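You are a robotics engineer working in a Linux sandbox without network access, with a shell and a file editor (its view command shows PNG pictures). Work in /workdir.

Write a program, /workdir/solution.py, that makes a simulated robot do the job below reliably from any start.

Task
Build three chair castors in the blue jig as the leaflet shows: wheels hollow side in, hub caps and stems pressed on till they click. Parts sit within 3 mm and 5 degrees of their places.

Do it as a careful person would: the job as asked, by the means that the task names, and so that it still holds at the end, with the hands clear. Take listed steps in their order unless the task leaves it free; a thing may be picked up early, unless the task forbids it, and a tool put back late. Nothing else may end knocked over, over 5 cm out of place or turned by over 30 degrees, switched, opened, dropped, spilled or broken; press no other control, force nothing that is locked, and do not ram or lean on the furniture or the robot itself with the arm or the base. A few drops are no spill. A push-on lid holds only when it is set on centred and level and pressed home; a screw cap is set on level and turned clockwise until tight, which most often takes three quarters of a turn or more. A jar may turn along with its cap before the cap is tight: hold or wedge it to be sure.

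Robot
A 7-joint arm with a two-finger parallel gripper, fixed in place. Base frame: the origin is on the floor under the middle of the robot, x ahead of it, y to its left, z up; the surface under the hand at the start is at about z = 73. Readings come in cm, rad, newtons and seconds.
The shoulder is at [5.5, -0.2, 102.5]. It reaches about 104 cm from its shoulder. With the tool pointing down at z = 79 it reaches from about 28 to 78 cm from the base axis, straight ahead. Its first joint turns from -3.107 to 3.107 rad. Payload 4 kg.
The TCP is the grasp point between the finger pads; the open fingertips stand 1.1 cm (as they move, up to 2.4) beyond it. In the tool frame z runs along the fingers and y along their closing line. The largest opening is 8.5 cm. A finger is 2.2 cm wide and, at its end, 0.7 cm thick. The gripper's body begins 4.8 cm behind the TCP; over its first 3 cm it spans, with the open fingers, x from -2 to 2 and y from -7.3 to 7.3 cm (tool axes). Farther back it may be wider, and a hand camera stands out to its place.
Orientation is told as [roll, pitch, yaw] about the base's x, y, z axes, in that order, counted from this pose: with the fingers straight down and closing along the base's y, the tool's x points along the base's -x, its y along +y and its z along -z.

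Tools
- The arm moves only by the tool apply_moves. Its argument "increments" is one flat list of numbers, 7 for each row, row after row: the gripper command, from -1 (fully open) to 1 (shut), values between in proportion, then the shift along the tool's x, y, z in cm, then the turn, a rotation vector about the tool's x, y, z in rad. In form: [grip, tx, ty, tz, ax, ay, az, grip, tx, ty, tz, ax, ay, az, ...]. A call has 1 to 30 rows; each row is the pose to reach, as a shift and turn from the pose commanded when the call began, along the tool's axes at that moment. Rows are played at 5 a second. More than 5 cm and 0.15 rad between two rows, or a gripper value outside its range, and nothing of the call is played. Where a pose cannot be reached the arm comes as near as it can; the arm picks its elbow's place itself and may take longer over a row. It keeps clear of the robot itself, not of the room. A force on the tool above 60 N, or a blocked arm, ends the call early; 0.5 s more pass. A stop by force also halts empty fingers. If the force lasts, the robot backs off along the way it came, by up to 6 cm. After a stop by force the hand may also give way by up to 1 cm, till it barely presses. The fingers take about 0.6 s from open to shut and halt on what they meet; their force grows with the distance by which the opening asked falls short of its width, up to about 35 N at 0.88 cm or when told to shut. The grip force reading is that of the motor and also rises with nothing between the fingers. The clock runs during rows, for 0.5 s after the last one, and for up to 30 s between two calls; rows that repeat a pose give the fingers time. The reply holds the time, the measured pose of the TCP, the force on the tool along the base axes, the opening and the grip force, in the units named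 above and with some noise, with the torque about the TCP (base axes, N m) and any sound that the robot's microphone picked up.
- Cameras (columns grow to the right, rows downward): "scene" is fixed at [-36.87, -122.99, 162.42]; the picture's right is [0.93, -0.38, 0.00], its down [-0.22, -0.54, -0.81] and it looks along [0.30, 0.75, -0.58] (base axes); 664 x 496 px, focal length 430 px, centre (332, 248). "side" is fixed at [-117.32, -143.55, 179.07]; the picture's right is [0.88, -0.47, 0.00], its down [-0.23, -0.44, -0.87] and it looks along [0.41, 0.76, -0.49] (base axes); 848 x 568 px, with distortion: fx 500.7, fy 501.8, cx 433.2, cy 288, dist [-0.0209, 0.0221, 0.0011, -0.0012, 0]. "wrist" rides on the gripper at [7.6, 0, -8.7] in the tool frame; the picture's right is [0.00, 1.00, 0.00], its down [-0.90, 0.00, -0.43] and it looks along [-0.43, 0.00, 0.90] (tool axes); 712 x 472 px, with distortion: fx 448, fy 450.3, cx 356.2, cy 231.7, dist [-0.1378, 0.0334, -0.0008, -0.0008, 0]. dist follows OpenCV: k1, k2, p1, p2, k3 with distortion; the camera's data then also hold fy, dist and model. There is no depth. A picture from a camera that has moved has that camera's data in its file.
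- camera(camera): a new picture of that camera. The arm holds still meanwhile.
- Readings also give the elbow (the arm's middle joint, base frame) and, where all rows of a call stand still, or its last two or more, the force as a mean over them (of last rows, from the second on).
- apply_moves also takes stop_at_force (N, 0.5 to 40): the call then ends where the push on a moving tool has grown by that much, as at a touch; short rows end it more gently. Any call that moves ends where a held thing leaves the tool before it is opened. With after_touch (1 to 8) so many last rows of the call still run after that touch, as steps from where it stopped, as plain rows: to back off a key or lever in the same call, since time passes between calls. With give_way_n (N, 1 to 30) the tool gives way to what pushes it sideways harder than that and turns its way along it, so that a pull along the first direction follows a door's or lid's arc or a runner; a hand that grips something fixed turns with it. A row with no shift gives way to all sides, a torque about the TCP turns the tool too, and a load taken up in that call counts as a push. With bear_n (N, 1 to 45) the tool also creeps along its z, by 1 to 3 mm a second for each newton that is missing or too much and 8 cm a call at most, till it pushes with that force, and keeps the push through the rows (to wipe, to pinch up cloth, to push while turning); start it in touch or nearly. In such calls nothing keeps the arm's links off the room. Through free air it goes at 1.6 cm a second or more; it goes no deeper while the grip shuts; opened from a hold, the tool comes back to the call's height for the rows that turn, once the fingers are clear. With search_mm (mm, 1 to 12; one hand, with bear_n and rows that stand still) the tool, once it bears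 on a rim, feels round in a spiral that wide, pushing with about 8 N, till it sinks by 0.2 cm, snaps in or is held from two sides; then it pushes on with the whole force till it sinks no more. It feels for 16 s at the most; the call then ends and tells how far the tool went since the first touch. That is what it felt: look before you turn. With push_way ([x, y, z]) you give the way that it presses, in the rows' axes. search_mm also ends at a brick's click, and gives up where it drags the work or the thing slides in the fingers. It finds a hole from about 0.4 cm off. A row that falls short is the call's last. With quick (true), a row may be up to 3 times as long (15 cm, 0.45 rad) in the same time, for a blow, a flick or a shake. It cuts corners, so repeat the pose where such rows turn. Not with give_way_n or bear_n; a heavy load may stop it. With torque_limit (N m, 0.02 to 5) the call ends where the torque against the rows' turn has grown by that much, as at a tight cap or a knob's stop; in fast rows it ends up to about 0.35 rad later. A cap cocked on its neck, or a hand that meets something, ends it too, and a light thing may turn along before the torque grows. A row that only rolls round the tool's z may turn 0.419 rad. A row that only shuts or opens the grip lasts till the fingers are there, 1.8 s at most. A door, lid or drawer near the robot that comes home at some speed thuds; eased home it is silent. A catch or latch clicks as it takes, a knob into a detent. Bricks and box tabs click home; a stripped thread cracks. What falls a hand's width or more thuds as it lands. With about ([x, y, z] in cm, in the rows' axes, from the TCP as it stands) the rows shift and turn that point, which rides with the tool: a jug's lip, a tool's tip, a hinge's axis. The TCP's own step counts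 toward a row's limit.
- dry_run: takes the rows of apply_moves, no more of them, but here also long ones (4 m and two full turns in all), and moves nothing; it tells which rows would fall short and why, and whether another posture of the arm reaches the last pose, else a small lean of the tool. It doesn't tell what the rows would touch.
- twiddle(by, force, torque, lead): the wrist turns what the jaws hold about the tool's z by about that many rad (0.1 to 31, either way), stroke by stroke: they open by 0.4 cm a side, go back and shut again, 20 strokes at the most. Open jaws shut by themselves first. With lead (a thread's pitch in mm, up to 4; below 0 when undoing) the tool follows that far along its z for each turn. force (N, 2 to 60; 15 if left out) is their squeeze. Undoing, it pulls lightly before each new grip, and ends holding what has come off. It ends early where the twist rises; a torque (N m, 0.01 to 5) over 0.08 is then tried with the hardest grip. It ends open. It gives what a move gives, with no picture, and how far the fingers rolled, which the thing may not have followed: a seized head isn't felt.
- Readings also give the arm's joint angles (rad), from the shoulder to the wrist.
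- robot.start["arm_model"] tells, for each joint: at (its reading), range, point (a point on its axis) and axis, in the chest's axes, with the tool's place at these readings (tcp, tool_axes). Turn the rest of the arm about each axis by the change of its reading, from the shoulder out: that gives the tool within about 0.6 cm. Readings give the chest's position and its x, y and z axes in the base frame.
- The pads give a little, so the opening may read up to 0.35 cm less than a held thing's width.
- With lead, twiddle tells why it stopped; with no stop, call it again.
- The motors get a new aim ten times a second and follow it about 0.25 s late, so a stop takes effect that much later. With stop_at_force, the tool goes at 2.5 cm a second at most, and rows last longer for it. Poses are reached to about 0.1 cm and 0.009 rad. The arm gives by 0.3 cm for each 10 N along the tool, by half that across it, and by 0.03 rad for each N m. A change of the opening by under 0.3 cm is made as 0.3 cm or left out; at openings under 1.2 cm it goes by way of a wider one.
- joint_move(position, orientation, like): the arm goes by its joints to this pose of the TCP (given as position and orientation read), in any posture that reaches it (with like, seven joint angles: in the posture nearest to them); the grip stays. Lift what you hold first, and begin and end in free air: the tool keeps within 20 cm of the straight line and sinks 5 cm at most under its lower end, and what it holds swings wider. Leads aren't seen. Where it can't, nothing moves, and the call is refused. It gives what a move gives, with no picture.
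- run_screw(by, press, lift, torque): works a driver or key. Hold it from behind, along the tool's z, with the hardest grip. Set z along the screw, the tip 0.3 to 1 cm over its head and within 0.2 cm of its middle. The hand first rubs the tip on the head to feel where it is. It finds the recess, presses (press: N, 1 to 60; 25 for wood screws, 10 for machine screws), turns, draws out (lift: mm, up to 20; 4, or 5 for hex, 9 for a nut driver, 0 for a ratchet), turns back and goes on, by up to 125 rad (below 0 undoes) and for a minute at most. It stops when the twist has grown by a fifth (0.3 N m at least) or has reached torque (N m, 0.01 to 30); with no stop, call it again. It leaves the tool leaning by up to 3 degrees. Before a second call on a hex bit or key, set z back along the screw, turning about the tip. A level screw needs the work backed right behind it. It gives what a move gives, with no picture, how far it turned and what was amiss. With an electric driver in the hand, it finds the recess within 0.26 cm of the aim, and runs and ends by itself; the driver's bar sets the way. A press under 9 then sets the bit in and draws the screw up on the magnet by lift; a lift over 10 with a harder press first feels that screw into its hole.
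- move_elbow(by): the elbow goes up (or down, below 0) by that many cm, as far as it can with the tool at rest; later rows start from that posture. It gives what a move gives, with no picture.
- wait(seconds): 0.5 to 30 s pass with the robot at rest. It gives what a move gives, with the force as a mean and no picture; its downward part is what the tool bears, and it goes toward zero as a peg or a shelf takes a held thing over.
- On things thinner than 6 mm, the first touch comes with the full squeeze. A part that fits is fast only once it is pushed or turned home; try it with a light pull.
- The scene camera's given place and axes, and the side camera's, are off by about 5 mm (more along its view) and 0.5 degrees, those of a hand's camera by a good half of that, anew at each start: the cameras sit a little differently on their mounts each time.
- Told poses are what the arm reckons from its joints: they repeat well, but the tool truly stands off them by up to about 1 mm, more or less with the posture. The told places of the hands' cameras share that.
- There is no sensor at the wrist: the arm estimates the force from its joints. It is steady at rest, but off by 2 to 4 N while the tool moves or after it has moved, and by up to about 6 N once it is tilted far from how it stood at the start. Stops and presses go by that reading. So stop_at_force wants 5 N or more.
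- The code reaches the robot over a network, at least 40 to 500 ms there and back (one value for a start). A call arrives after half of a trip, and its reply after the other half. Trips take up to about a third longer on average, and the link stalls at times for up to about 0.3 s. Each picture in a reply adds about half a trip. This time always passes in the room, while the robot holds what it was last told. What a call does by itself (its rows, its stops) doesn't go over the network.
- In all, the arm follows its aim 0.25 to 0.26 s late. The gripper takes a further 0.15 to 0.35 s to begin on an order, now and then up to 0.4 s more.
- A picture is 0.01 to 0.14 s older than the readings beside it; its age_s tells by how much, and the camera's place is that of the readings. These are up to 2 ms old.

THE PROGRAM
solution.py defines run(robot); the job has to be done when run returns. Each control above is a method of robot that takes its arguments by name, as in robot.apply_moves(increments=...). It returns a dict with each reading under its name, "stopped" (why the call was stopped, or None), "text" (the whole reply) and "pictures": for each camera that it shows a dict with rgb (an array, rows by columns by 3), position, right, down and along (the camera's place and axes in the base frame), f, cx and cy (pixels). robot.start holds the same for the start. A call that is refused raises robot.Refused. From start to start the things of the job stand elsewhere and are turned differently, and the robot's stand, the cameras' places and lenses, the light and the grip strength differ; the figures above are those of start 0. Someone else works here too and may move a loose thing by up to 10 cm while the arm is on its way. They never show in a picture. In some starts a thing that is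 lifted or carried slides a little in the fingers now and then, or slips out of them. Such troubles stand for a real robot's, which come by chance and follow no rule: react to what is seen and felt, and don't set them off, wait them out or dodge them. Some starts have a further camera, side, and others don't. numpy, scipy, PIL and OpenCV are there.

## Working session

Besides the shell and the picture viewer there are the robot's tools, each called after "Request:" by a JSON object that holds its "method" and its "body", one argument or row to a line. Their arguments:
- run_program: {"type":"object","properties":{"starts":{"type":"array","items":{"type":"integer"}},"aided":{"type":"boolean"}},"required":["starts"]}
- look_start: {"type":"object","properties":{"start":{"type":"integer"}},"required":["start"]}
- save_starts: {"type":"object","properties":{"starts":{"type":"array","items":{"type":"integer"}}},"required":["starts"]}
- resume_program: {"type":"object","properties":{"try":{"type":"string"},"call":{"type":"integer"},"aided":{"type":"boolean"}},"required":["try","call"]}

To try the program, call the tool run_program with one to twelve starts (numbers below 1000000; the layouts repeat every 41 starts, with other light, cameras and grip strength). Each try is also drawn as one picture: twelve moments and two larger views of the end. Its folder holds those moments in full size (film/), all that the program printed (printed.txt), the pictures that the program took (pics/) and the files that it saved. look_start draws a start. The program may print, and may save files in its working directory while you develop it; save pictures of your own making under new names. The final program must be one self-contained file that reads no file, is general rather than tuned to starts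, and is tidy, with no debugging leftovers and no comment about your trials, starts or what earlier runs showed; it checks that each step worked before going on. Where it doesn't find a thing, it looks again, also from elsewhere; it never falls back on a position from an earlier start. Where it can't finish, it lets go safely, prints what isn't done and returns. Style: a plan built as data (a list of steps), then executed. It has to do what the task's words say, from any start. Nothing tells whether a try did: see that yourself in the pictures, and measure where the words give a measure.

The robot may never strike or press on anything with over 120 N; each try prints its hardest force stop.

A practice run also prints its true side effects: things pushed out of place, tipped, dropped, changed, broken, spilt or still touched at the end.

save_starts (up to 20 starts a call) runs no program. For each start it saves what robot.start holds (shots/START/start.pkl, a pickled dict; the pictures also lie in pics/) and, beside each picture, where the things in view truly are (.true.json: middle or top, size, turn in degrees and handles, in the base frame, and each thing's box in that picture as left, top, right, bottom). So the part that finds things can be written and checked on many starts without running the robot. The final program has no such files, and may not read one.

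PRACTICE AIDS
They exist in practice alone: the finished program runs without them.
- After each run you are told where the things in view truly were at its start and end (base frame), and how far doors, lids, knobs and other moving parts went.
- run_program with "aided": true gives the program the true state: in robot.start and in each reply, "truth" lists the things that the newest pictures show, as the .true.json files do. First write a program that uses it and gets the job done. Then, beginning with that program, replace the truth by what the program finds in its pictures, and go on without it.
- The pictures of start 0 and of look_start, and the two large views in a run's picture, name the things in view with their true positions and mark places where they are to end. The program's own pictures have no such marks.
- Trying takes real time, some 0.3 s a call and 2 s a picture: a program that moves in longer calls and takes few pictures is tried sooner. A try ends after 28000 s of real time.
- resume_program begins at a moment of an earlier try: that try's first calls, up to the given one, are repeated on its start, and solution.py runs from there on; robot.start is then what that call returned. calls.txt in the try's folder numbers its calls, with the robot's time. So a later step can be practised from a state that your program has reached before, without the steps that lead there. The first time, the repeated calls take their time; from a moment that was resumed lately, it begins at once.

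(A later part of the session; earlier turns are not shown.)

```bash
cd /workdir; ls; wc -l src/*; cat build.py; cat devhead.py; cat e5.py
```

```text
base.py
build.py
c0.py
cal.pkl
close.pkl
d1.py
d2.py
dev.py
devhead.py
e1.py
e10.py
e11.py
e2.py
e3.py
e4.py
e5.py
e6.py
e7.py
e8.py
e9.py
ed.py
fit.py
geo.py
gr.pkl
hol.pkl
jig.pkl
lg.sh
m_common.py
m_fing.py
m_jig.py
m_parts.py
m_parts2.py
mont.py
ms.sh
o1.txt
p_.py
pics
probe.py
runs
samples.pkl
shots
solution.py
src
src_old1
src_old2
src_old3
st.pkl
start0
t_a.py
t_b.py
t_c.py
t_cal.py
t_cl.py
t_col.py
t_en.py
t_ex.py
t_fp.py
t_g.py
t_geo.py
t_gr.py
t_hand.py
t_hol.py
t_hol2.py
t_hol3.py
t_hs.py
t_hs2.py
t_jig.py
t_m.py
t_map.py
t_ov.py
t_ring.py
t_ring2.py
t_rs.py
t_scan.py
t_set.py
t_sh.py
t_sl.py
t_sp.py
t_sp2.py
t_sp3.py
t_st.py
t_st2.py
t_st3.py
t_sv.py
t_sv2.py
t_tg.py
t_tr.py
t_v.py
t_w.py
t_w2.py
t_w3.py
t_web.py
t_z.py
v
   96 src/00_head.py
  160 src/10_shapes.py
  109 src/20_models.py
  121 src/25_parts.py
  212 src/30_vision.py
   57 src/40_find.py
  142 src/45_scan.py
  204 src/50_hand.py
  148 src/55_bench.py
  171 src/60_pick.py
  204 src/65_strays.py
  100 src/67_turn.py
  219 src/70_fit.py
  134 src/80_plan.py
 2077 total
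"""build.py [footer ...]: solution.py = src/*.py + dev footers"""
import sys,glob
src='\n\n'.join(open(f).read().rstrip('\n')+'\n' for f in sorted(glob.glob('src/*.py')))
for f in sys.argv[1:]: src+='\n\n'+open(f).read()
open('solution.py','w').write(src); compile(src,'solution.py','exec'); print(len(src.splitlines()),'lines')
# ---- development hooks
import pickle as _pk, time as _time, sys as _sys, base64 as _b64, zlib as _zl
np.set_printoptions(precision=3,suppress=True,linewidth=170)
_N=[0]
class Spy:
    def __init__(s,r): s.r=r; s.start=r.start; s.Refused=r.Refused
    def __getattr__(s,k):
        f=getattr(s.r,k)
        def g(**kw):
            out=f(**kw); _N[0]+=1
            if k=='camera': _pk.dump(out['pictures'],open(f'c{_N[0]:03d}.pkl','wb'))
            elif k=='dry_run': pass
            else:
                extra={a:b for a,b in out.items() if a not in ('stopped','text','time','position','orientation','wrist_force','mean force','wrist_torque','gripper_width','grasp_force','joint angles','elbow',"joints allow a turn about the tool's z of",'chest position','chest axes','pictures')}
                open('log.txt','a').write(f"#{_N[0]} {k} t={out['time']} { {a:b for a,b in kw.items() if a!='increments'} } p={out['position']} o={out['orientation']} f={out['wrist_force']} w={out['gripper_width']} g={out['grasp_force']} q={np.round(out['joint angles'],1).tolist()} {(out['stopped'] or '')[:45]} {extra or ''}\n")
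                if (out['stopped'] and 'by as much as was asked' not in out['text']) or (extra and extra!={'heard':'snap'}): open('log.txt','a').write('   TEXT '+' | '.join(l for l in out['text'].splitlines() if l.split(':')[0] not in ('time','position','orientation','wrist_force','wrist_torque','gripper_width','grasp_force','joint angles','elbow','chest position','chest axes',"joints allow a turn about the tool's z of"))+'\n')
            return out
        return g
def log(*a): print(f'#{_N[0]}',*a,file=open('log.txt','a'))
def plain(o):
    if isinstance(o,Pose): return ('Pose',o.at,o.axes)
    if isinstance(o,Part): return ('Part',o.kind.name,plain(o.pose),o.support,o.stray)
    if isinstance(o,Kind): return ('Kind',o.name)
    if isinstance(o,Step): return ('Step',o.kind.name,o.station)
    if isinstance(o,Map): return ('Map',o.middle,o.half,o.cell)
    if isinstance(o,list): return [plain(x) for x in o]
    return o
def unplain(o):
    if isinstance(o,tuple) and o and isinstance(o[0],str):
        if o[0]=='Pose': return Pose(o[1],o[2])
        if o[0]=='Part': return Part({k.name:k for k in KINDS}[o[1]],unplain(o[2]),*o[3:])
        if o[0]=='Step': return next(s for s in PLAN if (s.kind.name,s.station)==o[1:])
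        if o[0]=='Kind': return {k.name:k for k in KINDS}[o[1]]
        if o[0]=='Map': return Map(*o[1:])
    if isinstance(o,list): return [unplain(x) for x in o]
    return o
def save_state(b,name=None):
    d={k:plain(v) for k,v in b.__dict__.items() if k!='hand'}; d['_mount']=plain(b.hand.mount); d['_open']=b.hand.opening_asked; d['_N']=_N[0]
    _pk.dump(d,open(f'state{name or "%03d"%_N[0]}.pkl','wb'))
def load_state(hand,path):
    d=_pk.load(open(path,'rb')); b=Bench.__new__(Bench); b.hand=hand
    hand.mount=unplain(d.pop('_mount')); hand.opening_asked=d.pop('_open') if '_open' in d else (1-d.pop('_grip'))*FULL_OPENING/2; _N[0]=d.pop('_N')
    b.__dict__.update({k:unplain(v) for k,v in d.items()})
    if 'layout' not in d:
        import glob,os
        l=[unplain(x) for x in _pk.load(open(sorted(glob.glob(os.path.dirname(path)+'/state*.pkl'))[0],'rb'))['loose']]
        b.failed_grasps=[]; b.last_place=b.jig.at; b.layout=np.array([b.jig.at,*(p.pose.at for p in l)],np.float32)[:,:2]
    b.__dict__.setdefault('failed',[]); b.chosen=[]; b.__dict__.setdefault('astray',None); b.__dict__.setdefault('last_seen',None)
    b.layout=cv2.convexHull(np.ascontiguousarray(b.layout))
    return b
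_carry=carry_out
def carry_out(b,step):
    save_state(b); _carry(b,step)
_regain=regain
def regain(b,step):
    save_state(b); _regain(b,step)
_run=run
def run(robot):
    t=_time.process_time(); _run(Spy(robot)); print('cpu',round(_time.process_time()-t))
```

```bash
cd /workdir; cat src/00_head* src/10_shapes* src/20_models* src/25_parts*
```

```text
"""Builds three chair castors in the blue jig, in the order of the leaflet.

Parts are found by their outlines in the hand camera's pictures. Lengths are
in cm, angles in rad, forces in N.
"""
from collections import Counter, namedtuple
from contextlib import suppress
from dataclasses import dataclass
from functools import cache, cached_property
from itertools import chain, islice, product

import cv2
import numpy as np
from scipy.spatial.transform import Rotation

PI = np.pi
UP = np.array([0.0, 0.0, 1.0])


# ---------------------------------------------------------------- geometry

def turn(vector):
    return Rotation.from_rotvec(vector).as_matrix()


def turn_between(a, b):
    """The rotation vector, in the axes a, that takes a to b."""
    return Rotation.from_matrix(a.T @ b).as_rotvec()


def wrap(angle):
    return (angle + PI) % (2 * PI) - PI


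def gap(a, b):
    """Distance between two places, seen from above."""
    return float(np.hypot(a[0] - b[0], a[1] - b[1]))


def unit(vector):
    return vector / max(np.linalg.norm(vector), 1e-9)


def angle_between(a, b):
    return float(np.arctan2(np.linalg.norm(np.cross(a, b)), np.dot(a, b)))


def bearing(vector):
    return float(np.arctan2(vector[1], vector[0]))


@dataclass
class Pose:
    at: np.ndarray
    axes: np.ndarray

    @staticmethod
    def level(at, yaw=0.0):
        return Pose(np.array(at, float), turn(yaw * UP))

    @property
    def yaw(self):
        return bearing(self.axes[:, 0])

    @property
    def lean(self):
        return angle_between(self.axes[:, 2], UP)

    def __call__(self, points):
        return np.asarray(points, float) @ self.axes.T + self.at

    def __matmul__(self, other):
        return Pose(self(other.at), self.axes @ other.axes)

    def inverse(self):
        return Pose(-self.axes.T @ self.at, self.axes.T)

    def shifted(self, by):
        return Pose(self.at + by, self.axes)

    def nudged(self, step):
        """Shifted by step[:3] and turned by step[3:], both in the outer axes."""
        return Pose(self.at + step[:3], turn(step[3:6]) @ self.axes)


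FINGERS_DOWN = np.diag([-1.0, 1.0, -1.0])


def hand_down(at, yaw, lean=(0, 0, 0)):
    """A tool pose with the fingers down, then turned about its own axes by lean; the camera looks toward yaw."""
    return Pose(np.array(at, float), turn(yaw * UP) @ FINGERS_DOWN @ turn(lean))


def heading(tool):
    """The yaw of a tool pose, told by its closing line."""
    return wrap(bearing(tool.axes[:, 1]) - PI / 2)
# ------------------------------------------------------------------ shapes
# A model is a list of shapes. A shape gives points on the edges that a camera
# may see (with their tangents), tells which points it hides from that camera,
# and how far points are from it.

EDGE_SPACING = 0.15
SKIN = 0.02
ALONG_X = turn([0, PI / 2, 0])


def join(pieces):
    return tuple(np.concatenate(column) for column in zip(*pieces))


def line_points(a, b):
    length = np.linalg.norm(b - a)
    count = max(2, int(length / EDGE_SPACING))
    share = (np.arange(count)[:, None] + 0.5) / count
    return a + share * (b - a), np.tile((b - a) / length, (count, 1))


def arc_points(radius, z, span=(0, 2 * PI)):
    count = max(24, int(radius * (span[1] - span[0]) / EDGE_SPACING))
    angle = span[0] + (np.arange(count) + 0.5) / count * (span[1] - span[0])
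    cos, sin = np.cos(angle), np.sin(angle)
    return np.stack([radius * cos, radius * sin, 0 * cos + z], 1), np.stack([-sin, cos, 0 * cos], 1)


class Shape:
    solid = False

    def __init__(self, at, axes, drawn):
        self.frame = Pose(np.array(at, float), np.eye(3) if axes is None else axes)
        self.inward = self.frame.inverse()
        self.drawn = drawn

    def edges(self, eye):
        points, tangents = self.own_edges(self.inward(eye))
        return self.frame(points), tangents @ self.frame.axes.T

    def hides(self, points, eye):
        start = self.inward(points)
        way = self.inward(eye) - start
        enter, leave = self.crossing(start, np.where(np.abs(way) < 1e-9, 1e-9, way))
        return (leave > enter) & (leave > 0) & (enter < 1)

    def distance(self, points):
        beyond = self.beyond(self.inward(points))
        return np.linalg.norm(np.maximum(beyond, 0), axis=1) + np.minimum(beyond.max(1), 0)


class Line(Shape):
    def __init__(self, a, b):
        super().__init__((0, 0, 0), None, True)
        self.ends = np.array([a, b], float)

    def own_edges(self, eye):
        return line_points(*self.ends)


class Arc(Shape):
    def __init__(self, radius, at, axes=None, span=(0, 2 * PI)):
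        super().__init__(at, axes, True)
        self.radius, self.span = radius, span

    def own_edges(self, eye):
        return arc_points(self.radius, 0, self.span)


class Box(Shape):
    def __init__(self, xs, ys, zs, axes=None, drawn=True, solid=True):
        super().__init__((0, 0, 0), axes, drawn)
        self.solid = solid
        self.low, self.high = np.sort(np.array([xs, ys, zs], float), 1).T

    def own_edges(self, eye):
        corners = [np.where([n & 1, n & 2, n & 4], self.high, self.low) for n in range(8)]
        return join(line_points(corners[n], corners[n | bit])
                    for n in range(8) for bit in (1, 2, 4) if not n & bit)

    def crossing(self, start, way):
        a, b = (self.low + SKIN - start) / way, (self.high - SKIN - start) / way
        return np.minimum(a, b).max(1), np.maximum(a, b).min(1)

    def beyond(self, points):
        return np.maximum(self.low - points, points - self.high)

    def surface(self, spacing):
        steps = (np.linspace(low, high, int((high - low) / spacing) + 2) for low, high in zip(self.low, self.high))
        grid = np.stack(np.meshgrid(*steps), -1).reshape(-1, 3)
        return self.frame(grid[self.beyond(grid).max(1) > -1e-6])


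class Turned(Shape):
    """A convex shape as from a lathe; its profile lists (radius, z) from the lower end up."""
    solid = True

    def __init__(self, profile, at=(0, 0, 0), axes=None, drawn=True):
        super().__init__(at, axes, drawn)
        self.profile = np.array(profile, float)
        self.ends = self.profile[[0, -1], 1]
        self.normals = np.array([(0, -1), *np.diff(self.profile, axis=0)[:, ::-1] * [1, -1], (0, 1)])

    def own_edges(self, eye):
        pieces = []
        for n, (radius, z) in enumerate(self.profile):
            points, tangents = arc_points(radius, z)
            to_eye = np.stack([points[:, :2] @ eye[:2] / radius - radius, eye[2] - points[:, 2]], 1)
            below, above = (to_eye @ self.normals[n:n + 2].T > 0).T
            seen = below | above if z in self.ends else below ^ above
            pieces.append((points[seen], tangents[seen]))
        for low, high, normal in zip(self.profile, self.profile[1:], self.normals[1:]):
            cos = (low[0] - normal[1] / normal[0] * (eye[2] - low[1])) / max(np.hypot(*eye[:2]), 1e-9)
            if abs(cos) < 1 and high[1] - low[1] > 2 * EDGE_SPACING:
                for angle in (bearing(eye) - np.arccos(cos), bearing(eye) + np.arccos(cos)):
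                    plane = np.array([[np.cos(angle), np.sin(angle), 0], UP])
                    pieces.append(line_points(low @ plane, high @ plane))
        return join(pieces)

    def crossing(self, start, way):
        a = (self.ends[0] + SKIN - start[:, 2]) / way[:, 2]
        b = (self.ends[1] - SKIN - start[:, 2]) / way[:, 2]
        square = (way[:, :2] ** 2).sum(1)
        middle = -(start[:, :2] * way[:, :2]).sum(1) / square
        outside = ((start[:, :2] ** 2).sum(1) - (self.profile[:, 0].min() - SKIN) ** 2) / square
        half = np.sqrt(np.maximum(middle ** 2 - outside, 0))
        return np.maximum(np.minimum(a, b), middle - half), np.minimum(np.maximum(a, b), middle + half)

    def beyond(self, points):
        return np.stack([np.hypot(points[:, 0], points[:, 1]) - self.profile[:, 0].max(),
                         np.maximum(self.ends[0] - points[:, 2], points[:, 2] - self.ends[1])], 1)


def rod(radius, low, high, **placing):
    return Turned([(radius, low), (radius, high)], **placing)


Thing = namedtuple("Thing", "model pose")


def hidden(points, eye, things):
    mask = np.zeros(len(points), bool)
    for model, pose in things:
        inward = pose.inverse()
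        own_points, own_eye = inward(points), inward(eye)
        for shape in model:
            if shape.solid:
                mask |= shape.hides(own_points, own_eye)
    return mask


def distances(points, things):
    """How far each point is from the nearest of the things."""
    nearest = np.full(len(points), np.inf)
    for model, pose in things:
        own_points = pose.inverse()(points)
        for shape in model:
            if shape.solid:
                nearest = np.minimum(nearest, shape.distance(own_points))
    return nearest
# ------------------------------------------------------------------ models
# The jig's origin is the middle pocket, level with the plate's top; x points
# from the cradles to the pockets. A part's origin is on its axis, at its
# underside; a stem's is on its axis at the front of its collar.

PLATE = 1.2
STATIONS = (-8.5, 0.0, 8.5)
SOCKET = np.array([-5.25, -1.9, 1.04])
BODY_WIDTH = 2.08
AXLE_LENGTH = 6.0
STEM_PIN = 1.8
WHEEL_WIDTH = 1.71
CAP_HEIGHT = 1.01


def jig_model():
    shapes = [Box((-5.56, 3.6), (-13.5, 12.5), (-PLATE, 0))]
    for y in STATIONS:
        cradle = y + SOCKET[1]
        shapes += [Arc(1.225, (0, y, 0)),
                   Box((-5.27, -3.82), (cradle - 1.2, cradle + 1.2), (-0.1, 1.3)),
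                   Box((-5.27, -3.82), (cradle - 1.59, cradle - 1.11), (-0.1, 2.155)),
                   Box((-5.27, -3.82), (cradle + 1.11, cradle + 1.59), (-0.1, 2.155))]
    return shapes


def body_model():
    """The disc and its boss, the block with the socket, the web between them and the hood."""
    hood = np.radians([135.5, 255.5])
    shapes = [rod(2.39, 0.5, 1.58), rod(0.89, 0, BODY_WIDTH), Arc(0.43, (0, 0, BODY_WIDTH)), Arc(0.43, (0, 0, 0)),
              Box((SOCKET[0], -2.98), (-2.93, -0.87), (0, BODY_WIDTH)), Arc(0.465, SOCKET, ALONG_X),
              Box((1.7, 2.9), (-1.35, 1.35), (0.45, 1.63), turn(np.radians(211) * UP), drawn=False)]
    shapes += [Arc(radius, (0, 0, z), span=hood) for radius in (2.84, 3.09) for z in (0, BODY_WIDTH)]
    for angle in hood:
        outward = turn(angle * UP)[:, 0]
        shapes += [Line(radius * outward, radius * outward + BODY_WIDTH * UP) for radius in (2.84, 3.09)]
        shapes += [Line(2.84 * outward + z * UP, 3.09 * outward + z * UP) for z in (0, BODY_WIDTH)]
    return shapes + [Box((2.84, 3.06), (-0.4, 0.4), (0, BODY_WIDTH), turn(angle * UP), drawn=False)
                     for angle in np.linspace(hood[0] + 0.13, hood[1] - 0.13, 8)]


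def wheel_model(face):
    """A wheel whose hollow side is at the height face."""
    return [Turned([(2.65, 0), (2.705, 0.13), (2.705, WHEEL_WIDTH - 0.11), (2.66, WHEEL_WIDTH)]),
            Arc(2.21, (0, 0, face)), Arc(0.4, (0, 0, WHEEL_WIDTH - face))]


JIG = jig_model()
BODY = body_model()
BODY_DISC = BODY[:4]
AXLE = [rod(1.2, 0, 0.5), Turned([(0.4, 0.5), (0.4, AXLE_LENGTH - 0.12), (0.3, AXLE_LENGTH)])]
WHEEL_HOLLOW_UP, WHEEL_HOLLOW_DOWN = wheel_model(WHEEL_WIDTH), wheel_model(0)
CAP = [Turned([(1.2, 0), (1.2, 0.82), (1.06, CAP_HEIGHT)]), Arc(0.42, (0, 0, 0))]
STEM = [Turned([(0.45, 0), (0.45, STEM_PIN - 0.14), (0.34, STEM_PIN)], axes=ALONG_X), rod(0.8, -0.33, 0, axes=ALONG_X),
        rod(0.56, -2.44, -0.33, axes=ALONG_X), Arc(0.575, (-1.96, 0, 0), ALONG_X), Arc(0.575, (-2.11, 0, 0), ALONG_X)]

TRAY_SLOTS = [(0.16, y, 1.62) for y in (-4.5, 0.0, 4.5)]
TRAY = [Box((-2.88, 2.88), (-6.38, 6.38), (0, 1.4), solid=False),
        Box((-2.88, 2.88), (-6.38, 6.38), (0, 0.8), drawn=False),
        *(Box((-2.88, 2.88), ys, (0, 1.4), drawn=False)
          for ys in ((-6.38, -5.45), (-3.55, -0.95), (0.95, 3.55), (5.45, 6.38))),
        *(Line((-0.1, y + side, 1.4), (2.6, y + side, 1.4)) for _, y, _ in TRAY_SLOTS for side in (-0.95, 0.95))]

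FULL_OPENING = 8.515
PAD_HALF_WIDTH = 1.1
PAD_THICKNESS = 0.655
PAD_LENGTH = 3.75


def fingertip(opening):
    """How far the fingertips stand beyond the TCP: each finger swings on a link."""
    return 1.1 + np.sqrt(5.715 ** 2 - (3.65 - (FULL_OPENING - opening) / 2) ** 2) - 4.398


def finger_solids(opening, margin=0.0):
    """The pads and the links behind them, in the tool's axes."""
    tip, inner = fingertip(opening), opening / 2
    layers = [(PAD_HALF_WIDTH, 0.7, 0.0, PAD_LENGTH), (0.8, 1.45, 0.7, PAD_LENGTH),
              (1.4, 2.3, 3.0, 5.0), (1.9, 3.1, 4.2, 7.5)]
    return [Box((-wide - margin, wide + margin), (side * (inner - margin), side * (inner + thick + margin)),
                (tip - top, tip - bottom + margin), drawn=False)
            for side in (-1, 1) for wide, thick, bottom, top in layers]


# Behind the fingers: their linkage, the gripper's body and its plug, the two cameras and the wrist.
HAND_SOLIDS = [Box((-2.1, 2.1), (-7.3, 7.3), (-10.5, -4.8)), Box((-3.8, 3.8), (-4.3, 4.3), (-15, -7.5)),
               Box((-6.5, -3.8), (-3, 3), (-13.5, -9.3)), Box((5, 10), (-2, 2), (-12, -7.8)),
               Box((4, 8.5), (-5, 5), (-18.5, -15)), Box((-4.6, 4.6), (-4.6, 4.6), (-35, -15))]
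HAND_POINTS = np.concatenate([box.surface(1.5) for box in HAND_SOLIDS])


@cache
def finger_points(opening):
    return np.concatenate([box.surface(0.45 if box.high[2] > 0 else 0.9) for box in finger_solids(opening)])


def pad_outline():
    """The edges of the open pads that the hand camera sees best."""
    tip, wide = fingertip(FULL_OPENING), PAD_HALF_WIDTH
    lines = []
    for side in (-1, 1):
        inner, outer = side * FULL_OPENING / 2, side * (FULL_OPENING / 2 + PAD_THICKNESS)
        lines += [Line((-wide, inner, tip - 0.5), (-wide, inner, tip - 3.2)),
                  Line((wide, outer, tip - 0.5), (wide, outer, tip - 3.6)),
                  Line((-0.7, inner, tip - 0.05), (0.7, inner, tip - 0.05)),
                  Line((wide, inner, tip - 0.45), (wide, outer, tip - 0.45))]
    return lines


# A way to hold a part: the point between the fingertips in the part's axes,
# the hand's yaw against the part's (None for any), the width there, and how
# much less it is liked than the best.
Grip = namedtuple("Grip", "tips yaw width cost")


# A way to take a stray part at all: a point between the pads, the closing
# line, the width there, and a cost.
Pinch = namedtuple("Pinch", "point line width cost", defaults=[0])
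ALL_ROUND = np.arange(-PI, PI, PI / 12)


def across(point, width, axes=np.eye(3)):
    """The pinches across a round section."""
    return [Pinch(point, axes @ turn(yaw * UP)[:, 0], width) for yaw in ALL_ROUND[:12]]


def by_faces(radius, z, width, yaws=ALL_ROUND[::3]):
    return [Pinch(turn(yaw * UP) @ (radius, 0, z), UP, width) for yaw in yaws]


def by_ends(middle, axis, length):
    """The pinches along a pin that lies in a narrow place, also askew."""
    return [Pinch(middle, np.cos(skew) * axis + [0, np.sin(skew), 0],
                  length * np.cos(skew) + 1.2 * abs(np.sin(skew)), 1 + 4 * skew ** 2)
            for skew in np.radians([0, 15, -15, 30, -30, 45, -45])]


@dataclass(frozen=True, eq=False)
class Kind:
    """A kind of part. It goes along way to its seat (in a station's axes) and meets its mate entry before it.

    A patch of its colour has about that area and lies round middle. Restings
    are the tilts at which it may be let go, each with a cost for what is then left to do.
    """
    name: str
    model: list
    seat: tuple
    entry: float
    grips: tuple
    pinches: list
    restings: tuple
    colour: str
    area: float
    middle: tuple
    round: bool = True
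    way: tuple = (0, 0, -1)

    def seat_in(self, jig, station):
        return jig @ Pose.level(np.array(self.seat) + [0, STATIONS[station], 0])


USUAL_LEAN = 0.45
REST_TILT = 0.12  # of an axle or a stem that lies on the table
PAST_HOOD = np.radians(15)
BLOCK = (-4.2, SOCKET[1], BODY_WIDTH / 2)
DISC_RESTINGS = ((0, 0), (0.25, 0.4), (0.5, 0.8), (0.7, 1.2), (0.9, 1.8), (1.35, 4.5), (PI / 2, 4), (1.75, 5), (PI, 7))
WHEEL = dict(pinches=across((0, 0, WHEEL_WIDTH / 2), 5.5) + by_faces(2.0, WHEEL_WIDTH / 2, WHEEL_WIDTH),
             restings=DISC_RESTINGS, colour="grey", area=24, middle=(0, 0, WHEEL_WIDTH / 2))

AXLE_PIN = Kind("axle", AXLE, (0, 0, -0.5), 0.5, (Grip((0, 0, 3.4), None, 0.8, 0),),
                pinches=[*across((0, 0, 3.6), 0.8), *across((0, 0, 2.4), 0.8), *across((0, 0, 5.0), 0.8),
                         *by_ends((0, 0, AXLE_LENGTH / 2), turn((0, -REST_TILT, 0))[:, 2], AXLE_LENGTH)],
                restings=((0, 0), (0.15, 0.5), (1.7, 4), (PI, 9)), colour="green", area=3, middle=(0, 0, 0.25))
LOWER_WHEEL = Kind("lower wheel", WHEEL_HOLLOW_UP, (0, 0, 0), 5.5, (Grip((0, 0, 0.3), None, 5.5, 0),), **WHEEL)
CASTOR_BODY = Kind("body", BODY, (0, 0, 1.3), 4.2,
                   (Grip((0, 0, 0.68), PAST_HOOD, 4.8, 0), Grip((0, 0, 0.68), PAST_HOOD + PI, 4.8, 0.4),
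                    Grip((0, 0, 1.68), None, 1.8, 2.0)),
                   pinches=[Pinch((0, 0, BODY_WIDTH / 2), turn(PAST_HOOD * UP)[:, 1], 4.8),
                            Pinch(BLOCK, np.array([0, 1, 0]), BODY_WIDTH), Pinch(BLOCK, UP, BODY_WIDTH),
                            *by_faces(0, BODY_WIDTH / 2, BODY_WIDTH, [0]),
                            *by_faces(1.9, BODY_WIDTH / 2, 1.1, np.radians([-60, -20, 20, 60, 100]))],
                   restings=DISC_RESTINGS, colour="grey", area=28, middle=(0, 0, BODY_WIDTH / 2), round=False)
UPPER_WHEEL = Kind("upper wheel", WHEEL_HOLLOW_DOWN, (0, 0, 2.96), 2.04, (Grip((0, 0, 0.45), None, 5.5, 0),), **WHEEL)
HUB_CAP = Kind("hub cap", CAP, (0, 0, 4.8), 0.7, (Grip((0, 0, 0.2), None, 2.4, 0),),
               pinches=across((0, 0, 0.5), 2.4) + by_faces(0, 0.5, CAP_HEIGHT, [0]),
               restings=DISC_RESTINGS, colour="green", area=4.5, middle=(0, 0, 0.5))
CASTOR_STEM = Kind("stem", STEM, tuple(SOCKET + [0, 0, 1.3]), STEM_PIN,
                   tuple(Grip((-1.47, 0, -0.2), yaw, 1.1, 0) for yaw in (0, PI)),
                   pinches=[*across((-1.6, 0, 0), 1.1, ALONG_X), *across((1.3, 0, 0), 0.9, ALONG_X),
                            *by_ends((-0.32, 0, 0), turn((0, REST_TILT, 0))[:, 0], 4.3)],
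                   restings=((0, 0), (0.5, 1), (1.0, 2)), colour="steel", area=4.5, middle=(-0.4, 0, 0),
                   round=False, way=(1, 0, 0))
KINDS = (AXLE_PIN, LOWER_WHEEL, CASTOR_BODY, UPPER_WHEEL, HUB_CAP, CASTOR_STEM)


@dataclass(eq=False)
class Part:
    """A part and how well the pictures bear it out. A stray one does not lie as they were laid out."""
    kind: Kind
    pose: Pose
    support: float = 1.0
    stray: bool = False

    @property
    def thing(self):
        return Thing(self.kind.model, self.pose)

    @property
    def fallen(self):
        """Whether it has to be set upright before it can be fitted."""
        return self.pose.lean > USUAL_LEAN

    @property
    def outline(self):
        """Points on the edges of its solids."""
        eyes = 50 * np.vstack([np.eye(3), -np.eye(3)])
        return self.pose(np.vstack([shape.edges(eye)[0] for shape in self.kind.model if shape.solid for eye in eyes]))


@dataclass(frozen=True)
class Step:
    kind: Kind
    station: int
    action: object

    def seat(self, jig):
        return self.kind.seat_in(jig, self.station)

    def __str__(self):
        return f"{self.kind.name} of castor {self.station + 1}"
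```

```bash
cd /workdir; cat src/30_vision* src/40_find* src/45_scan*
```

```text
# ------------------------------------------------------------------ vision

CAMERA_ON_TOOL = Pose(np.array([7.635, 0.0, -8.81]),
                      np.array([[0, -0.9026, -0.4305], [1, 0, 0], [0, -0.4305, 0.9026]]))
NO_MOUNT_ERROR = Pose(np.zeros(3), np.eye(3))
DIRECTIONS = 8


class View:
    """A picture and where it was taken from."""

    def __init__(self, picture, mount=NO_MOUNT_ERROR, opening=None):
        self.rgb = np.ascontiguousarray(picture["rgb"])
        self.focal = np.array([picture["f"], picture.get("fy", picture["f"])])
        self.centre = np.array([picture["cx"], picture["cy"]])
        self.lens = np.array(picture.get("dist", np.zeros(5)), float)
        u, _, v = np.linalg.svd(np.stack([picture[axis] for axis in ("right", "down", "along")], 1))
        self.told = Pose(np.array(picture["position"], float), u @ v)
        self.mount = mount
        self.tool = self.told @ CAMERA_ON_TOOL.inverse()
        self.fingers = [] if opening is None else [Thing(finger_solids(opening, 0.08), self.tool)]
        self.tones = cv2.GaussianBlur(16 * np.sqrt(self.rgb.astype(np.float32)), (0, 0), 0.6)

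    @property
    def camera(self):
        return self.told @ self.mount

    def project(self, seen):
        """Pixels of points given in the camera's axes; far off for those outside its view."""
        depth = np.maximum(seen[..., 2], 1e-3)
        x, y = seen[..., 0] / depth, seen[..., 1] / depth
        k1, k2, p1, p2, k3 = self.lens
        r2 = np.minimum(x * x + y * y, 2.0)
        radial = 1 + r2 * (k1 + r2 * (k2 + r2 * k3))
        bent = np.stack([x * radial + 2 * p1 * x * y + p2 * (r2 + 2 * x * x),
                         y * radial + p1 * (r2 + 2 * y * y) + 2 * p2 * x * y], -1)
        return np.where(r2[..., None] < 2.0, self.centre + self.focal * bent, -1e3)

    def pixels(self, points):
        return self.project(self.camera.inverse()(points))

    def inside(self, pixels, border=4):
        return ((pixels > border) & (pixels < np.array(self.rgb.shape[1::-1]) - 1 - border)).all(-1)

    def shows(self, points, things=()):
        return self.inside(self.pixels(points)) & ~hidden(points, self.camera.at, [*self.fingers, *things])

    def colours(self, points):
        """The colours at a grid or a row of points."""
        pixels = self.pixels(points).astype(np.float32)
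        grid = pixels if pixels.ndim == 3 else pixels[None]
        found = cv2.remap(self.rgb, grid[..., 0], grid[..., 1], cv2.INTER_LINEAR)
        return found.reshape(points.shape).astype(np.float32) + 4

    @cached_property
    def faint(self):
        """The contrast below which an edge is lost in the picture's grain."""
        return 1 + 1.5 * float(np.median(np.linalg.norm(np.diff(self.tones[::4], axis=1), axis=2)))

    @cached_property
    def edge_maps(self):
        """For each of some directions across an edge, how surely one runs near each pixel."""
        dx, dy = (cv2.Sobel(self.tones, cv2.CV_32F, *order, scale=1 / 8) for order in ((1, 0), (0, 1)))
        xx, xy, yy = (cv2.GaussianBlur((a * b).sum(2), (0, 0), 0.8) for a, b in ((dx, dx), (dx, dy), (dy, dy)))
        maps = []
        for angle in np.arange(DIRECTIONS) * PI / DIRECTIONS:
            excess = np.sqrt(np.maximum((xx - yy) * np.cos(2 * angle) + 2 * xy * np.sin(2 * angle), 0))
            maps.append(cv2.dilate((excess / (excess + 2 * self.faint)).astype(np.float32), np.ones((2, 2))))
        return np.array(maps)

    def nearest_edges(self, pixels, normals, reach):
        """For each pixel, the offset along its normal to the likeliest edge, and that edge's contrast."""
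        steps = np.arange(-reach - 1.5, reach + 1.6, 0.5)
        across = pixels[:, None] + steps[None, :, None] * normals[:, None]
        profile = 0
        for aside in (-1.5, 0, 1.5):
            spots = (across + aside * (normals[:, ::-1] * [-1, 1])[:, None]).astype(np.float32)
            profile = profile + cv2.remap(self.tones, spots[..., 0], spots[..., 1], cv2.INTER_CUBIC,
                                          borderMode=cv2.BORDER_REPLICATE) / 3
        slope = np.linalg.norm(profile[:, 2:] - profile[:, :-2], axis=2)
        before, here, after, steps = slope[:, :-2], slope[:, 1:-1], slope[:, 2:], steps[2:-2]
        peaks = here * ((here > before) & (here >= after))
        best = np.arange(len(pixels)), (peaks * np.exp(-0.5 * (steps / (0.6 * reach)) ** 2)).argmax(1)
        bend = np.minimum(before[best] - 2 * here[best] + after[best], -1e-6)
        return steps[best[1]] + np.clip(0.25 * (before[best] - after[best]) / bend, -0.3, 0.3), peaks[best]


# A model in a picture: place(x) is its pose in the base frame and camera(x)
# the camera's, for the unknowns x; the things in front may hide some of it.
Sighting = namedtuple("Sighting", "view model place camera in_front")
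Fit = namedtuple("Fit", "pose support shown")


def visible_edges(sighting, x):
    """The model's edge points in view, with their pixels and normals, and their share of those that face it."""
    view, model, place, camera, in_front = sighting
    pose, camera = place(x), camera(x)
    eye = pose.inverse()(camera.at)
    points, tangents = join(shape.edges(eye) for shape in model if shape.drawn)
    facing = ~hidden(points, eye, [Thing(model, NO_MOUNT_ERROR)])
    seen = camera.inverse() @ pose
    pixels = view.project(seen(points))
    along = view.project(seen(points + 0.01 * tangents)) - pixels
    length = np.linalg.norm(along, axis=1)
    keep = facing & view.inside(pixels) & (length > 0.03) & ~hidden(pose(points), camera.at, in_front)
    normals = along[keep, ::-1] * [-1, 1] / length[keep, None]
    return points[keep], pixels[keep], normals, keep.sum() / max(facing.sum(), 1)


def fit_edges(sightings, spread, reaches):
    """Moves the unknowns, each expected within its spread of zero, until the models' edges lie on the pictures'.

    Returns them, the share of the edge points that the pictures bear out, and the share that is in view.
    """
    spread = np.asarray(spread, float)
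    free = np.flatnonzero(spread)
    x = np.zeros(len(spread))
    for reach in reaches:
        misses, slopes, weights, shown = [], [], [], []
        for sighting in sightings:
            points, pixels, normals, share = visible_edges(sighting, x)
            shown.append(share)
            if len(points) < 8:
                continue
            offsets, contrast = sighting.view.nearest_edges(pixels, normals, reach)
            moved = [sighting.view.project((sighting.camera(y).inverse() @ sighting.place(y))(points))
                     for y in x + 1e-4 * np.eye(len(x))[free]]
            slopes.append(np.stack([((p - pixels) * normals).sum(1) / 1e-4 for p in moved], 1))
            misses.append(-offsets)
            weights.append(np.clip((contrast / sighting.view.faint - 1) / 3, 0, 1))
        if not misses:
            return x, 0.0, 0.0
        miss, slope, weight = map(np.concatenate, (misses, slopes, weights))
        stiffness, step = 1 / spread[free] ** 2, np.zeros(len(free))
        for sharpness in (1, 1, 1, 2, 2, 2):
            trust = weight / (1 + ((miss + slope @ step) / (0.25 * reach)) ** 2) ** sharpness
            step = -np.linalg.solve(slope.T @ (trust[:, None] * slope) + np.diag(stiffness),
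                                    slope.T @ (trust * miss) + stiffness * x[free])
        x[free] += step
    support = np.mean((np.abs(miss + slope @ step) < 1.0) * np.minimum(3 * weight, 1))
    return x, float(support), float(np.mean(shown))


ON_TABLE = (0.5, 0.5, 0, 0, 0, 0)
TURNING_ON_TABLE = (0.5, 0.5, 0, 0, 0, 0.2)


def locate(views, model, guess, spread, reaches=(4, 3, 2, 2), in_front=()):
    """The model's pose near the guess; spread is for shifts along and turns about level axes with the guess's yaw."""
    level = Pose.level(guess.at, guess.yaw)
    tilt = level.inverse() @ guess

    def place(x):
        return level @ tilt.nudged(x)

    sightings = [Sighting(view, model, place, lambda x, view=view: view.camera, [*view.fingers, *in_front])
                 for view in views]
    x, support, shown = fit_edges(sightings, spread, reaches)
    return Fit(place(x), support, shown)


def edge_scores(view, model, pose, shifts, in_front=()):
    """How well the picture shows the model's edges at a pose, for each of some small shifts."""
    sighting = Sighting(view, model, lambda x: pose, lambda x: view.camera, [*view.fingers, *in_front])
    *edges, shown = visible_edges(sighting, None)
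    if shown < 0.4:
        return np.zeros(len(shifts))
    points, pixels, normals = (column[::1 + len(column) // 150] for column in edges)
    direction = np.round(np.arctan2(normals[:, 1], normals[:, 0]) * DIRECTIONS / PI).astype(int) % DIRECTIONS
    slopes = (view.pixels(pose(points) + 0.01 * np.eye(3)[:, None]) - pixels) / 0.01
    moved = (pixels + 0.5).astype(np.float32) + np.tensordot(shifts.astype(np.float32), slopes.astype(np.float32), 1)
    _, rows, columns = view.edge_maps.shape
    cells = (direction * rows + moved[..., 1].astype(np.int32)) * columns + moved[..., 0].astype(np.int32)
    return view.edge_maps.take(cells, mode="clip").mean(1)


def shift_grid(within, step=0.1, rise=0.0):
    def steps(most):
        return np.arange(-round(most / step), round(most / step) + 1) * step

    return np.stack(np.meshgrid(steps(within), steps(within), steps(rise)), -1).reshape(-1, 3)


def search(views, model, guesses, shifts, in_front=()):
    """The guesses, each moved by the shift at which the pictures show its edges best; the best first."""
    found = []
    for guess in guesses:
        scores = sum(edge_scores(view, model, guess, shifts, in_front) for view in views)
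        found.append((scores.max(), guess.shifted(shifts[scores.argmax()])))
    return [pose for _, pose in sorted(found, key=lambda item: -item[0])]


def calibrate(views, jig):
    """How the hand camera sits on its mount, and the jig's pose, from views of the jig past the open fingers."""
    def mount(x):
        return NO_MOUNT_ERROR.nudged(x[:6])

    def place(x):
        return jig.nudged(x[6:])

    sightings = []
    for view in views:
        def camera(x, view=view):
            return view.told @ mount(x)

        sightings += [Sighting(view, JIG, place, camera, view.fingers),
                      Sighting(view, pad_outline(), lambda x, view=view: view.tool, camera, [])]
    spread = (0.3, 0.3, 0.3, 0.01, 0.01, 0.01, 1, 1, 1, 0, 0, 0.05)
    x, support, _ = fit_edges(sightings, spread, (24, 18, 14, 10, 6, 4, 3, 2))
    return mount(x), place(x), support


# ----------------------------------------------------------------- finding

class Map:
    """A level square of the room, cut into cells."""

    def __init__(self, middle, half, cell):
        self.middle, self.half, self.cell = np.array(middle, float), half, cell
        steps = np.arange(-half, half, cell)
        x, y = np.meshgrid(steps, steps)
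        self.points = self.middle + np.stack([x, y, 0 * x], -1)

    def place(self, column, row):
        return self.middle + [column * self.cell - self.half, row * self.cell - self.half, 0]

    def read(self, values, points):
        cells = np.round((points[..., :2] - self.middle[:2] + self.half) / self.cell).astype(int)
        cells = np.clip(cells, 0, len(values) - 1)
        return values[cells[..., 1], cells[..., 0]]

    def rectangle(self, cells):
        """The least rectangle round some cells: its pose, with y along it, and its width and length."""
        middle, (width, length), angle = cv2.minAreaRect(cells)
        pose = Pose.level(self.place(*middle), np.radians(angle + 90 * (width > length)))
        return pose, np.sort([width, length]) * self.cell

    def disc(self, radius):
        size = 2 * int(round(radius / self.cell)) + 1
        return cv2.getStructuringElement(cv2.MORPH_ELLIPSE, (size, size))


def patches(mask, least):
    """The connected patches of a mask with at least so many cells, each as rows of (column, row)."""
    count, labels, stats, _ = cv2.connectedComponentsWithStats(mask.astype(np.uint8))
    return [np.argwhere(labels == n)[:, ::-1].astype(np.float32)
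            for n in range(1, count) if stats[n, cv2.CC_STAT_AREA] >= least]


def jig_guesses(view, height):
    """Poses for the jig from blue patches, each with how badly the patch's size fits."""
    area = Map((0, 0, height), 90, 0.3)
    red, green, blue = cv2.split(view.colours(area.points) + 4)
    guesses = []
    for cells in patches((blue > 1.3 * red) & (blue > 1.07 * green), 40 / area.cell ** 2):
        plate, size = area.rectangle(cells)
        if plate.axes[:, 0] @ plate.at < 0:
            plate = Pose.level(plate.at, plate.yaw + PI)
        guesses.append((np.abs(size - (9.3, 26)).sum(), plate))
    return guesses


def fit_jig(view, plate):
    """The jig's best fit to a blue patch, which may lie either way round."""
    fits = [locate([view], JIG, plate @ Pose.level((0, 0, 0), flip) @ Pose.level((1.0, 0.5, 0)),
                   (1, 1, 1, 0, 0, 0.1), (16, 12, 8, 5, 3, 2)) for flip in (0, PI)]
    return max(fits, key=lambda fit: fit.support)


GOOD_SUPPORT = 0.58
FAIR_SUPPORT = 0.45


def likeliest(options):
    """The part for the best of some fits, each with its kind. One that is half hidden has no support."""
    kind, fit = max(options, key=lambda option: option[1].support)
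    return Part(kind, fit.pose, fit.support * (fit.shown > 0.75))


class Scan:
    """What one picture of the hand camera shows on the table."""

    def __init__(self, view, table, table_colour, known=()):
        self.view, self.table, self.known = view, table, list(known)
        ahead = view.camera.axes[:, 2]
        distance = (table - view.camera.at[2]) / min(ahead[2], -0.5)
        self.area = Map((*(view.camera.at + distance * ahead)[:2], table + 1.0), 0.9 * distance, 0.15)
        points = self.area.points
        tint = np.log(cv2.GaussianBlur(view.colours(points), (0, 0), 1.0) / table_colour).astype(np.float32)
        red, green, blue = cv2.split(tint)
        self.light, self.blue, self.green = tint.mean(2), blue - red, green - (red + blue) / 2
        coarse = points[::4, ::4]
        shown = view.shows(coarse.reshape(-1, 3)).reshape(coarse.shape[:2])
        self.shown = cv2.resize(shown.astype(np.float32), points.shape[:2]) > 0.99
        self.is_green = self.shown & (self.green > 0.17) & (self.green > -0.45 * self.blue - 0.08)
        self.is_wood = self.shown & (self.blue < -0.14) & (self.green < 0.13)
        self.is_grey = self.shown & (self.blue < 0.55) & ~self.is_green & (
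            ((self.blue > 0.11) & (self.light < 0.0)) | (self.light < -1.0))
        self.is_bare = self.shown & (np.abs(self.blue) < 0.09) & (np.abs(self.green) < 0.05) & (
            np.abs(self.light + 0.2) < 0.6)
        self.is_other = self.shown & (self.blue < 0.55) & ~(self.is_bare | self.is_green | self.is_wood)

    def on_table(self, point, yaw=0.0):
        return Pose.level((point[0], point[1], self.table), yaw)

    def fit(self, model, guesses, within, spread):
        guess = search([self.view], model, guesses, shift_grid(within), self.known)[0]
        return locate([self.view], model, guess, spread, in_front=self.known)

    def cast(self, points):
        """Where the camera's rays through the points meet the level of the masks."""
        eye = self.view.camera.at
        return eye + (points - eye) * (eye[2] - self.area.middle[2]) / np.maximum(eye[2] - points[..., 2:], 0.1)

    def behind(self, mask, points):
        return self.area.read(np.pad(mask[1:-1, 1:-1], 1), self.cast(points))

    def share(self, mask, points):
        return float(self.area.read(mask, points).mean())

    def round_spots(self, mask, least, most):
        """The middles of the discs that fit into a mask, with radii between least and most."""
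        room = cv2.distanceTransform(mask.astype(np.uint8), cv2.DIST_L2, 5) * self.area.cell
        room = cv2.GaussianBlur(room, (0, 0), 1.5)
        tops = (room >= cv2.dilate(room, self.area.disc(least))) & (room > least) & (room < most)
        return [self.area.place(*cells.mean(0)) for cells in patches(tops, 1)]

    def closed(self, mask, radius):
        return cv2.morphologyEx(mask.astype(np.uint8), cv2.MORPH_CLOSE, self.area.disc(radius))

    def opened(self, mask, radius):
        return cv2.morphologyEx(mask, cv2.MORPH_OPEN, self.area.disc(radius))

    def is_hollow(self, wheel):
        """Whether a wheel's top is shaded differently inside its rim."""
        rim, inside = (self.view.colours(wheel(radius * arc_points(1.0, 0)[0] + WHEEL_WIDTH * UP)).mean(1)
                       for radius in (2.45, 2.0))
        return bool(np.median(np.abs(np.log(rim / inside))) > 0.2)

    def grey_part(self, spot):
        options = [(kind, self.fit(kind.model, [self.on_table(spot)], 0.8, ON_TABLE))
                   for kind in (LOWER_WHEEL, UPPER_WHEEL)]
        del options[self.is_hollow(options[0][1].pose)]
        block = np.array([(x, y, 0) for x in np.arange(-5, -3, 0.4) for y in np.arange(-2.7, -1, 0.4)])
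        yaws = [yaw for yaw in np.arange(-PI, PI, 0.05)
                if self.share(self.is_grey, self.on_table(spot, yaw)(block)) > 0.5]
        if yaws:
            hub = search([self.view], BODY_DISC, [self.on_table(spot)], shift_grid(1.0), self.known)[0]
            guesses = [self.on_table(hub.at, yaw) for yaw in yaws]
            options.append((CASTOR_BODY, self.fit(BODY, guesses, 0.1, TURNING_ON_TABLE)))
        return likeliest(options)

    def green_part(self, spot):
        eye = self.view.camera.at
        options = []
        for kind, height in ((AXLE_PIN, 0.3), (HUB_CAP, 0.5)):
            foot = eye + (spot - eye) * (eye[2] - self.table - height) / (eye[2] - spot[2])
            options.append((kind, self.fit(kind.model, [self.on_table(foot)], 0.4, ON_TABLE)))
        return likeliest(options)

    def parts(self, expected=()):
        """The parts at the coloured spots, and where some are expected."""
        found = []
        for mask, closing, radii, identify, kinds in (
                (self.is_grey, 0.4, (1.7, 3.6), self.grey_part, (LOWER_WHEEL, UPPER_WHEEL, CASTOR_BODY)),
                (self.is_green, 0.6, (0.65, 1.6), self.green_part, (AXLE_PIN, HUB_CAP))):
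            spots = self.round_spots(self.closed(mask, closing), *radii)
            hints = [self.cast(part.pose((0, 0, 0.4 * radii[0]))) for part in expected if part.kind in kinds]
            spots += [hint for hint in hints if all(gap(hint, spot) > 0.7 for spot in spots)]
            found += map(identify, spots)
        return [part for part in found if part.support > GOOD_SUPPORT or part.support > FAIR_SUPPORT and any(
            other.kind is part.kind and gap(other.pose.at, part.pose.at) < 0.3 for other in expected)]

    def coloured_like(self, kind):
        return {"green": self.is_green, "grey": self.is_grey, "steel": self.is_other}[kind.colour]

    def strange_spots(self, kind, parts):
        """The middles of the patches of a kind's colour that none of the parts accounts for."""
        mask, eye = self.coloured_like(kind), self.view.camera.at
        behind = eye + (self.area.points[mask] - eye) * (eye[2] - self.table) / (eye[2] - self.area.middle[2])
        covered = np.zeros(mask.shape, np.uint8)
        covered[mask] = hidden(behind, eye, [part.thing for part in parts if part.kind.colour == kind.colour])
        rest = self.closed(mask & (cv2.dilate(covered, self.area.disc(0.4)) == 0), 0.3)
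        rest = self.opened(rest, 0.15 * np.sqrt(kind.area))
        return [self.area.place(*cells.mean(0)) for cells in patches(rest, 0.2 * kind.area / self.area.cell ** 2)
                if len(cells) < 3 * kind.area / self.area.cell ** 2]

    def tray(self):
        """The tray's pose, or None: from a patch of wood of about its size, or one that is so without its offshoots."""
        masks = [self.closed(self.is_wood, 0.6), self.opened(self.closed(self.is_wood, 1.2), 2.0)]
        for cells in chain(*(patches(mask, 40 / self.area.cell ** 2) for mask in masks)):
            middle, size = self.area.rectangle(cells)
            if np.abs(size - (6.2, 13)).sum() < 4:
                guesses = [self.on_table(middle.at, middle.yaw + flip + skew)
                           for flip in (0, PI) for skew in (-0.06, 0, 0.06)]
                fit = self.fit(TRAY, guesses, 1.2, TURNING_ON_TABLE)
                if fit.support > 0.66 and fit.shown > 0.75:
                    return fit.pose
        return None

    def stems(self, tray):
        """The stems in the tray's slots. Steel mirrors the wood at its edges, so its colour has to tell."""
        found, spine = [], [(x, 0, 0) for x in np.arange(-1.5, 1.5, 0.1)]
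        for slot in () if tray is None else TRAY_SLOTS:
            fit = locate([self.view], STEM, tray @ Pose.level(slot), (0.1, 0.05, 0, 0, 0, 0.02),
                         in_front=[Thing(TRAY, tray)])
            if fit.shown > 0.5 and fit.support > 0.3 and self.behind(self.is_wood, fit.pose(spine)).mean() < 0.4:
                found.append(Part(CASTOR_STEM, fit.pose, fit.support))
        return found
```

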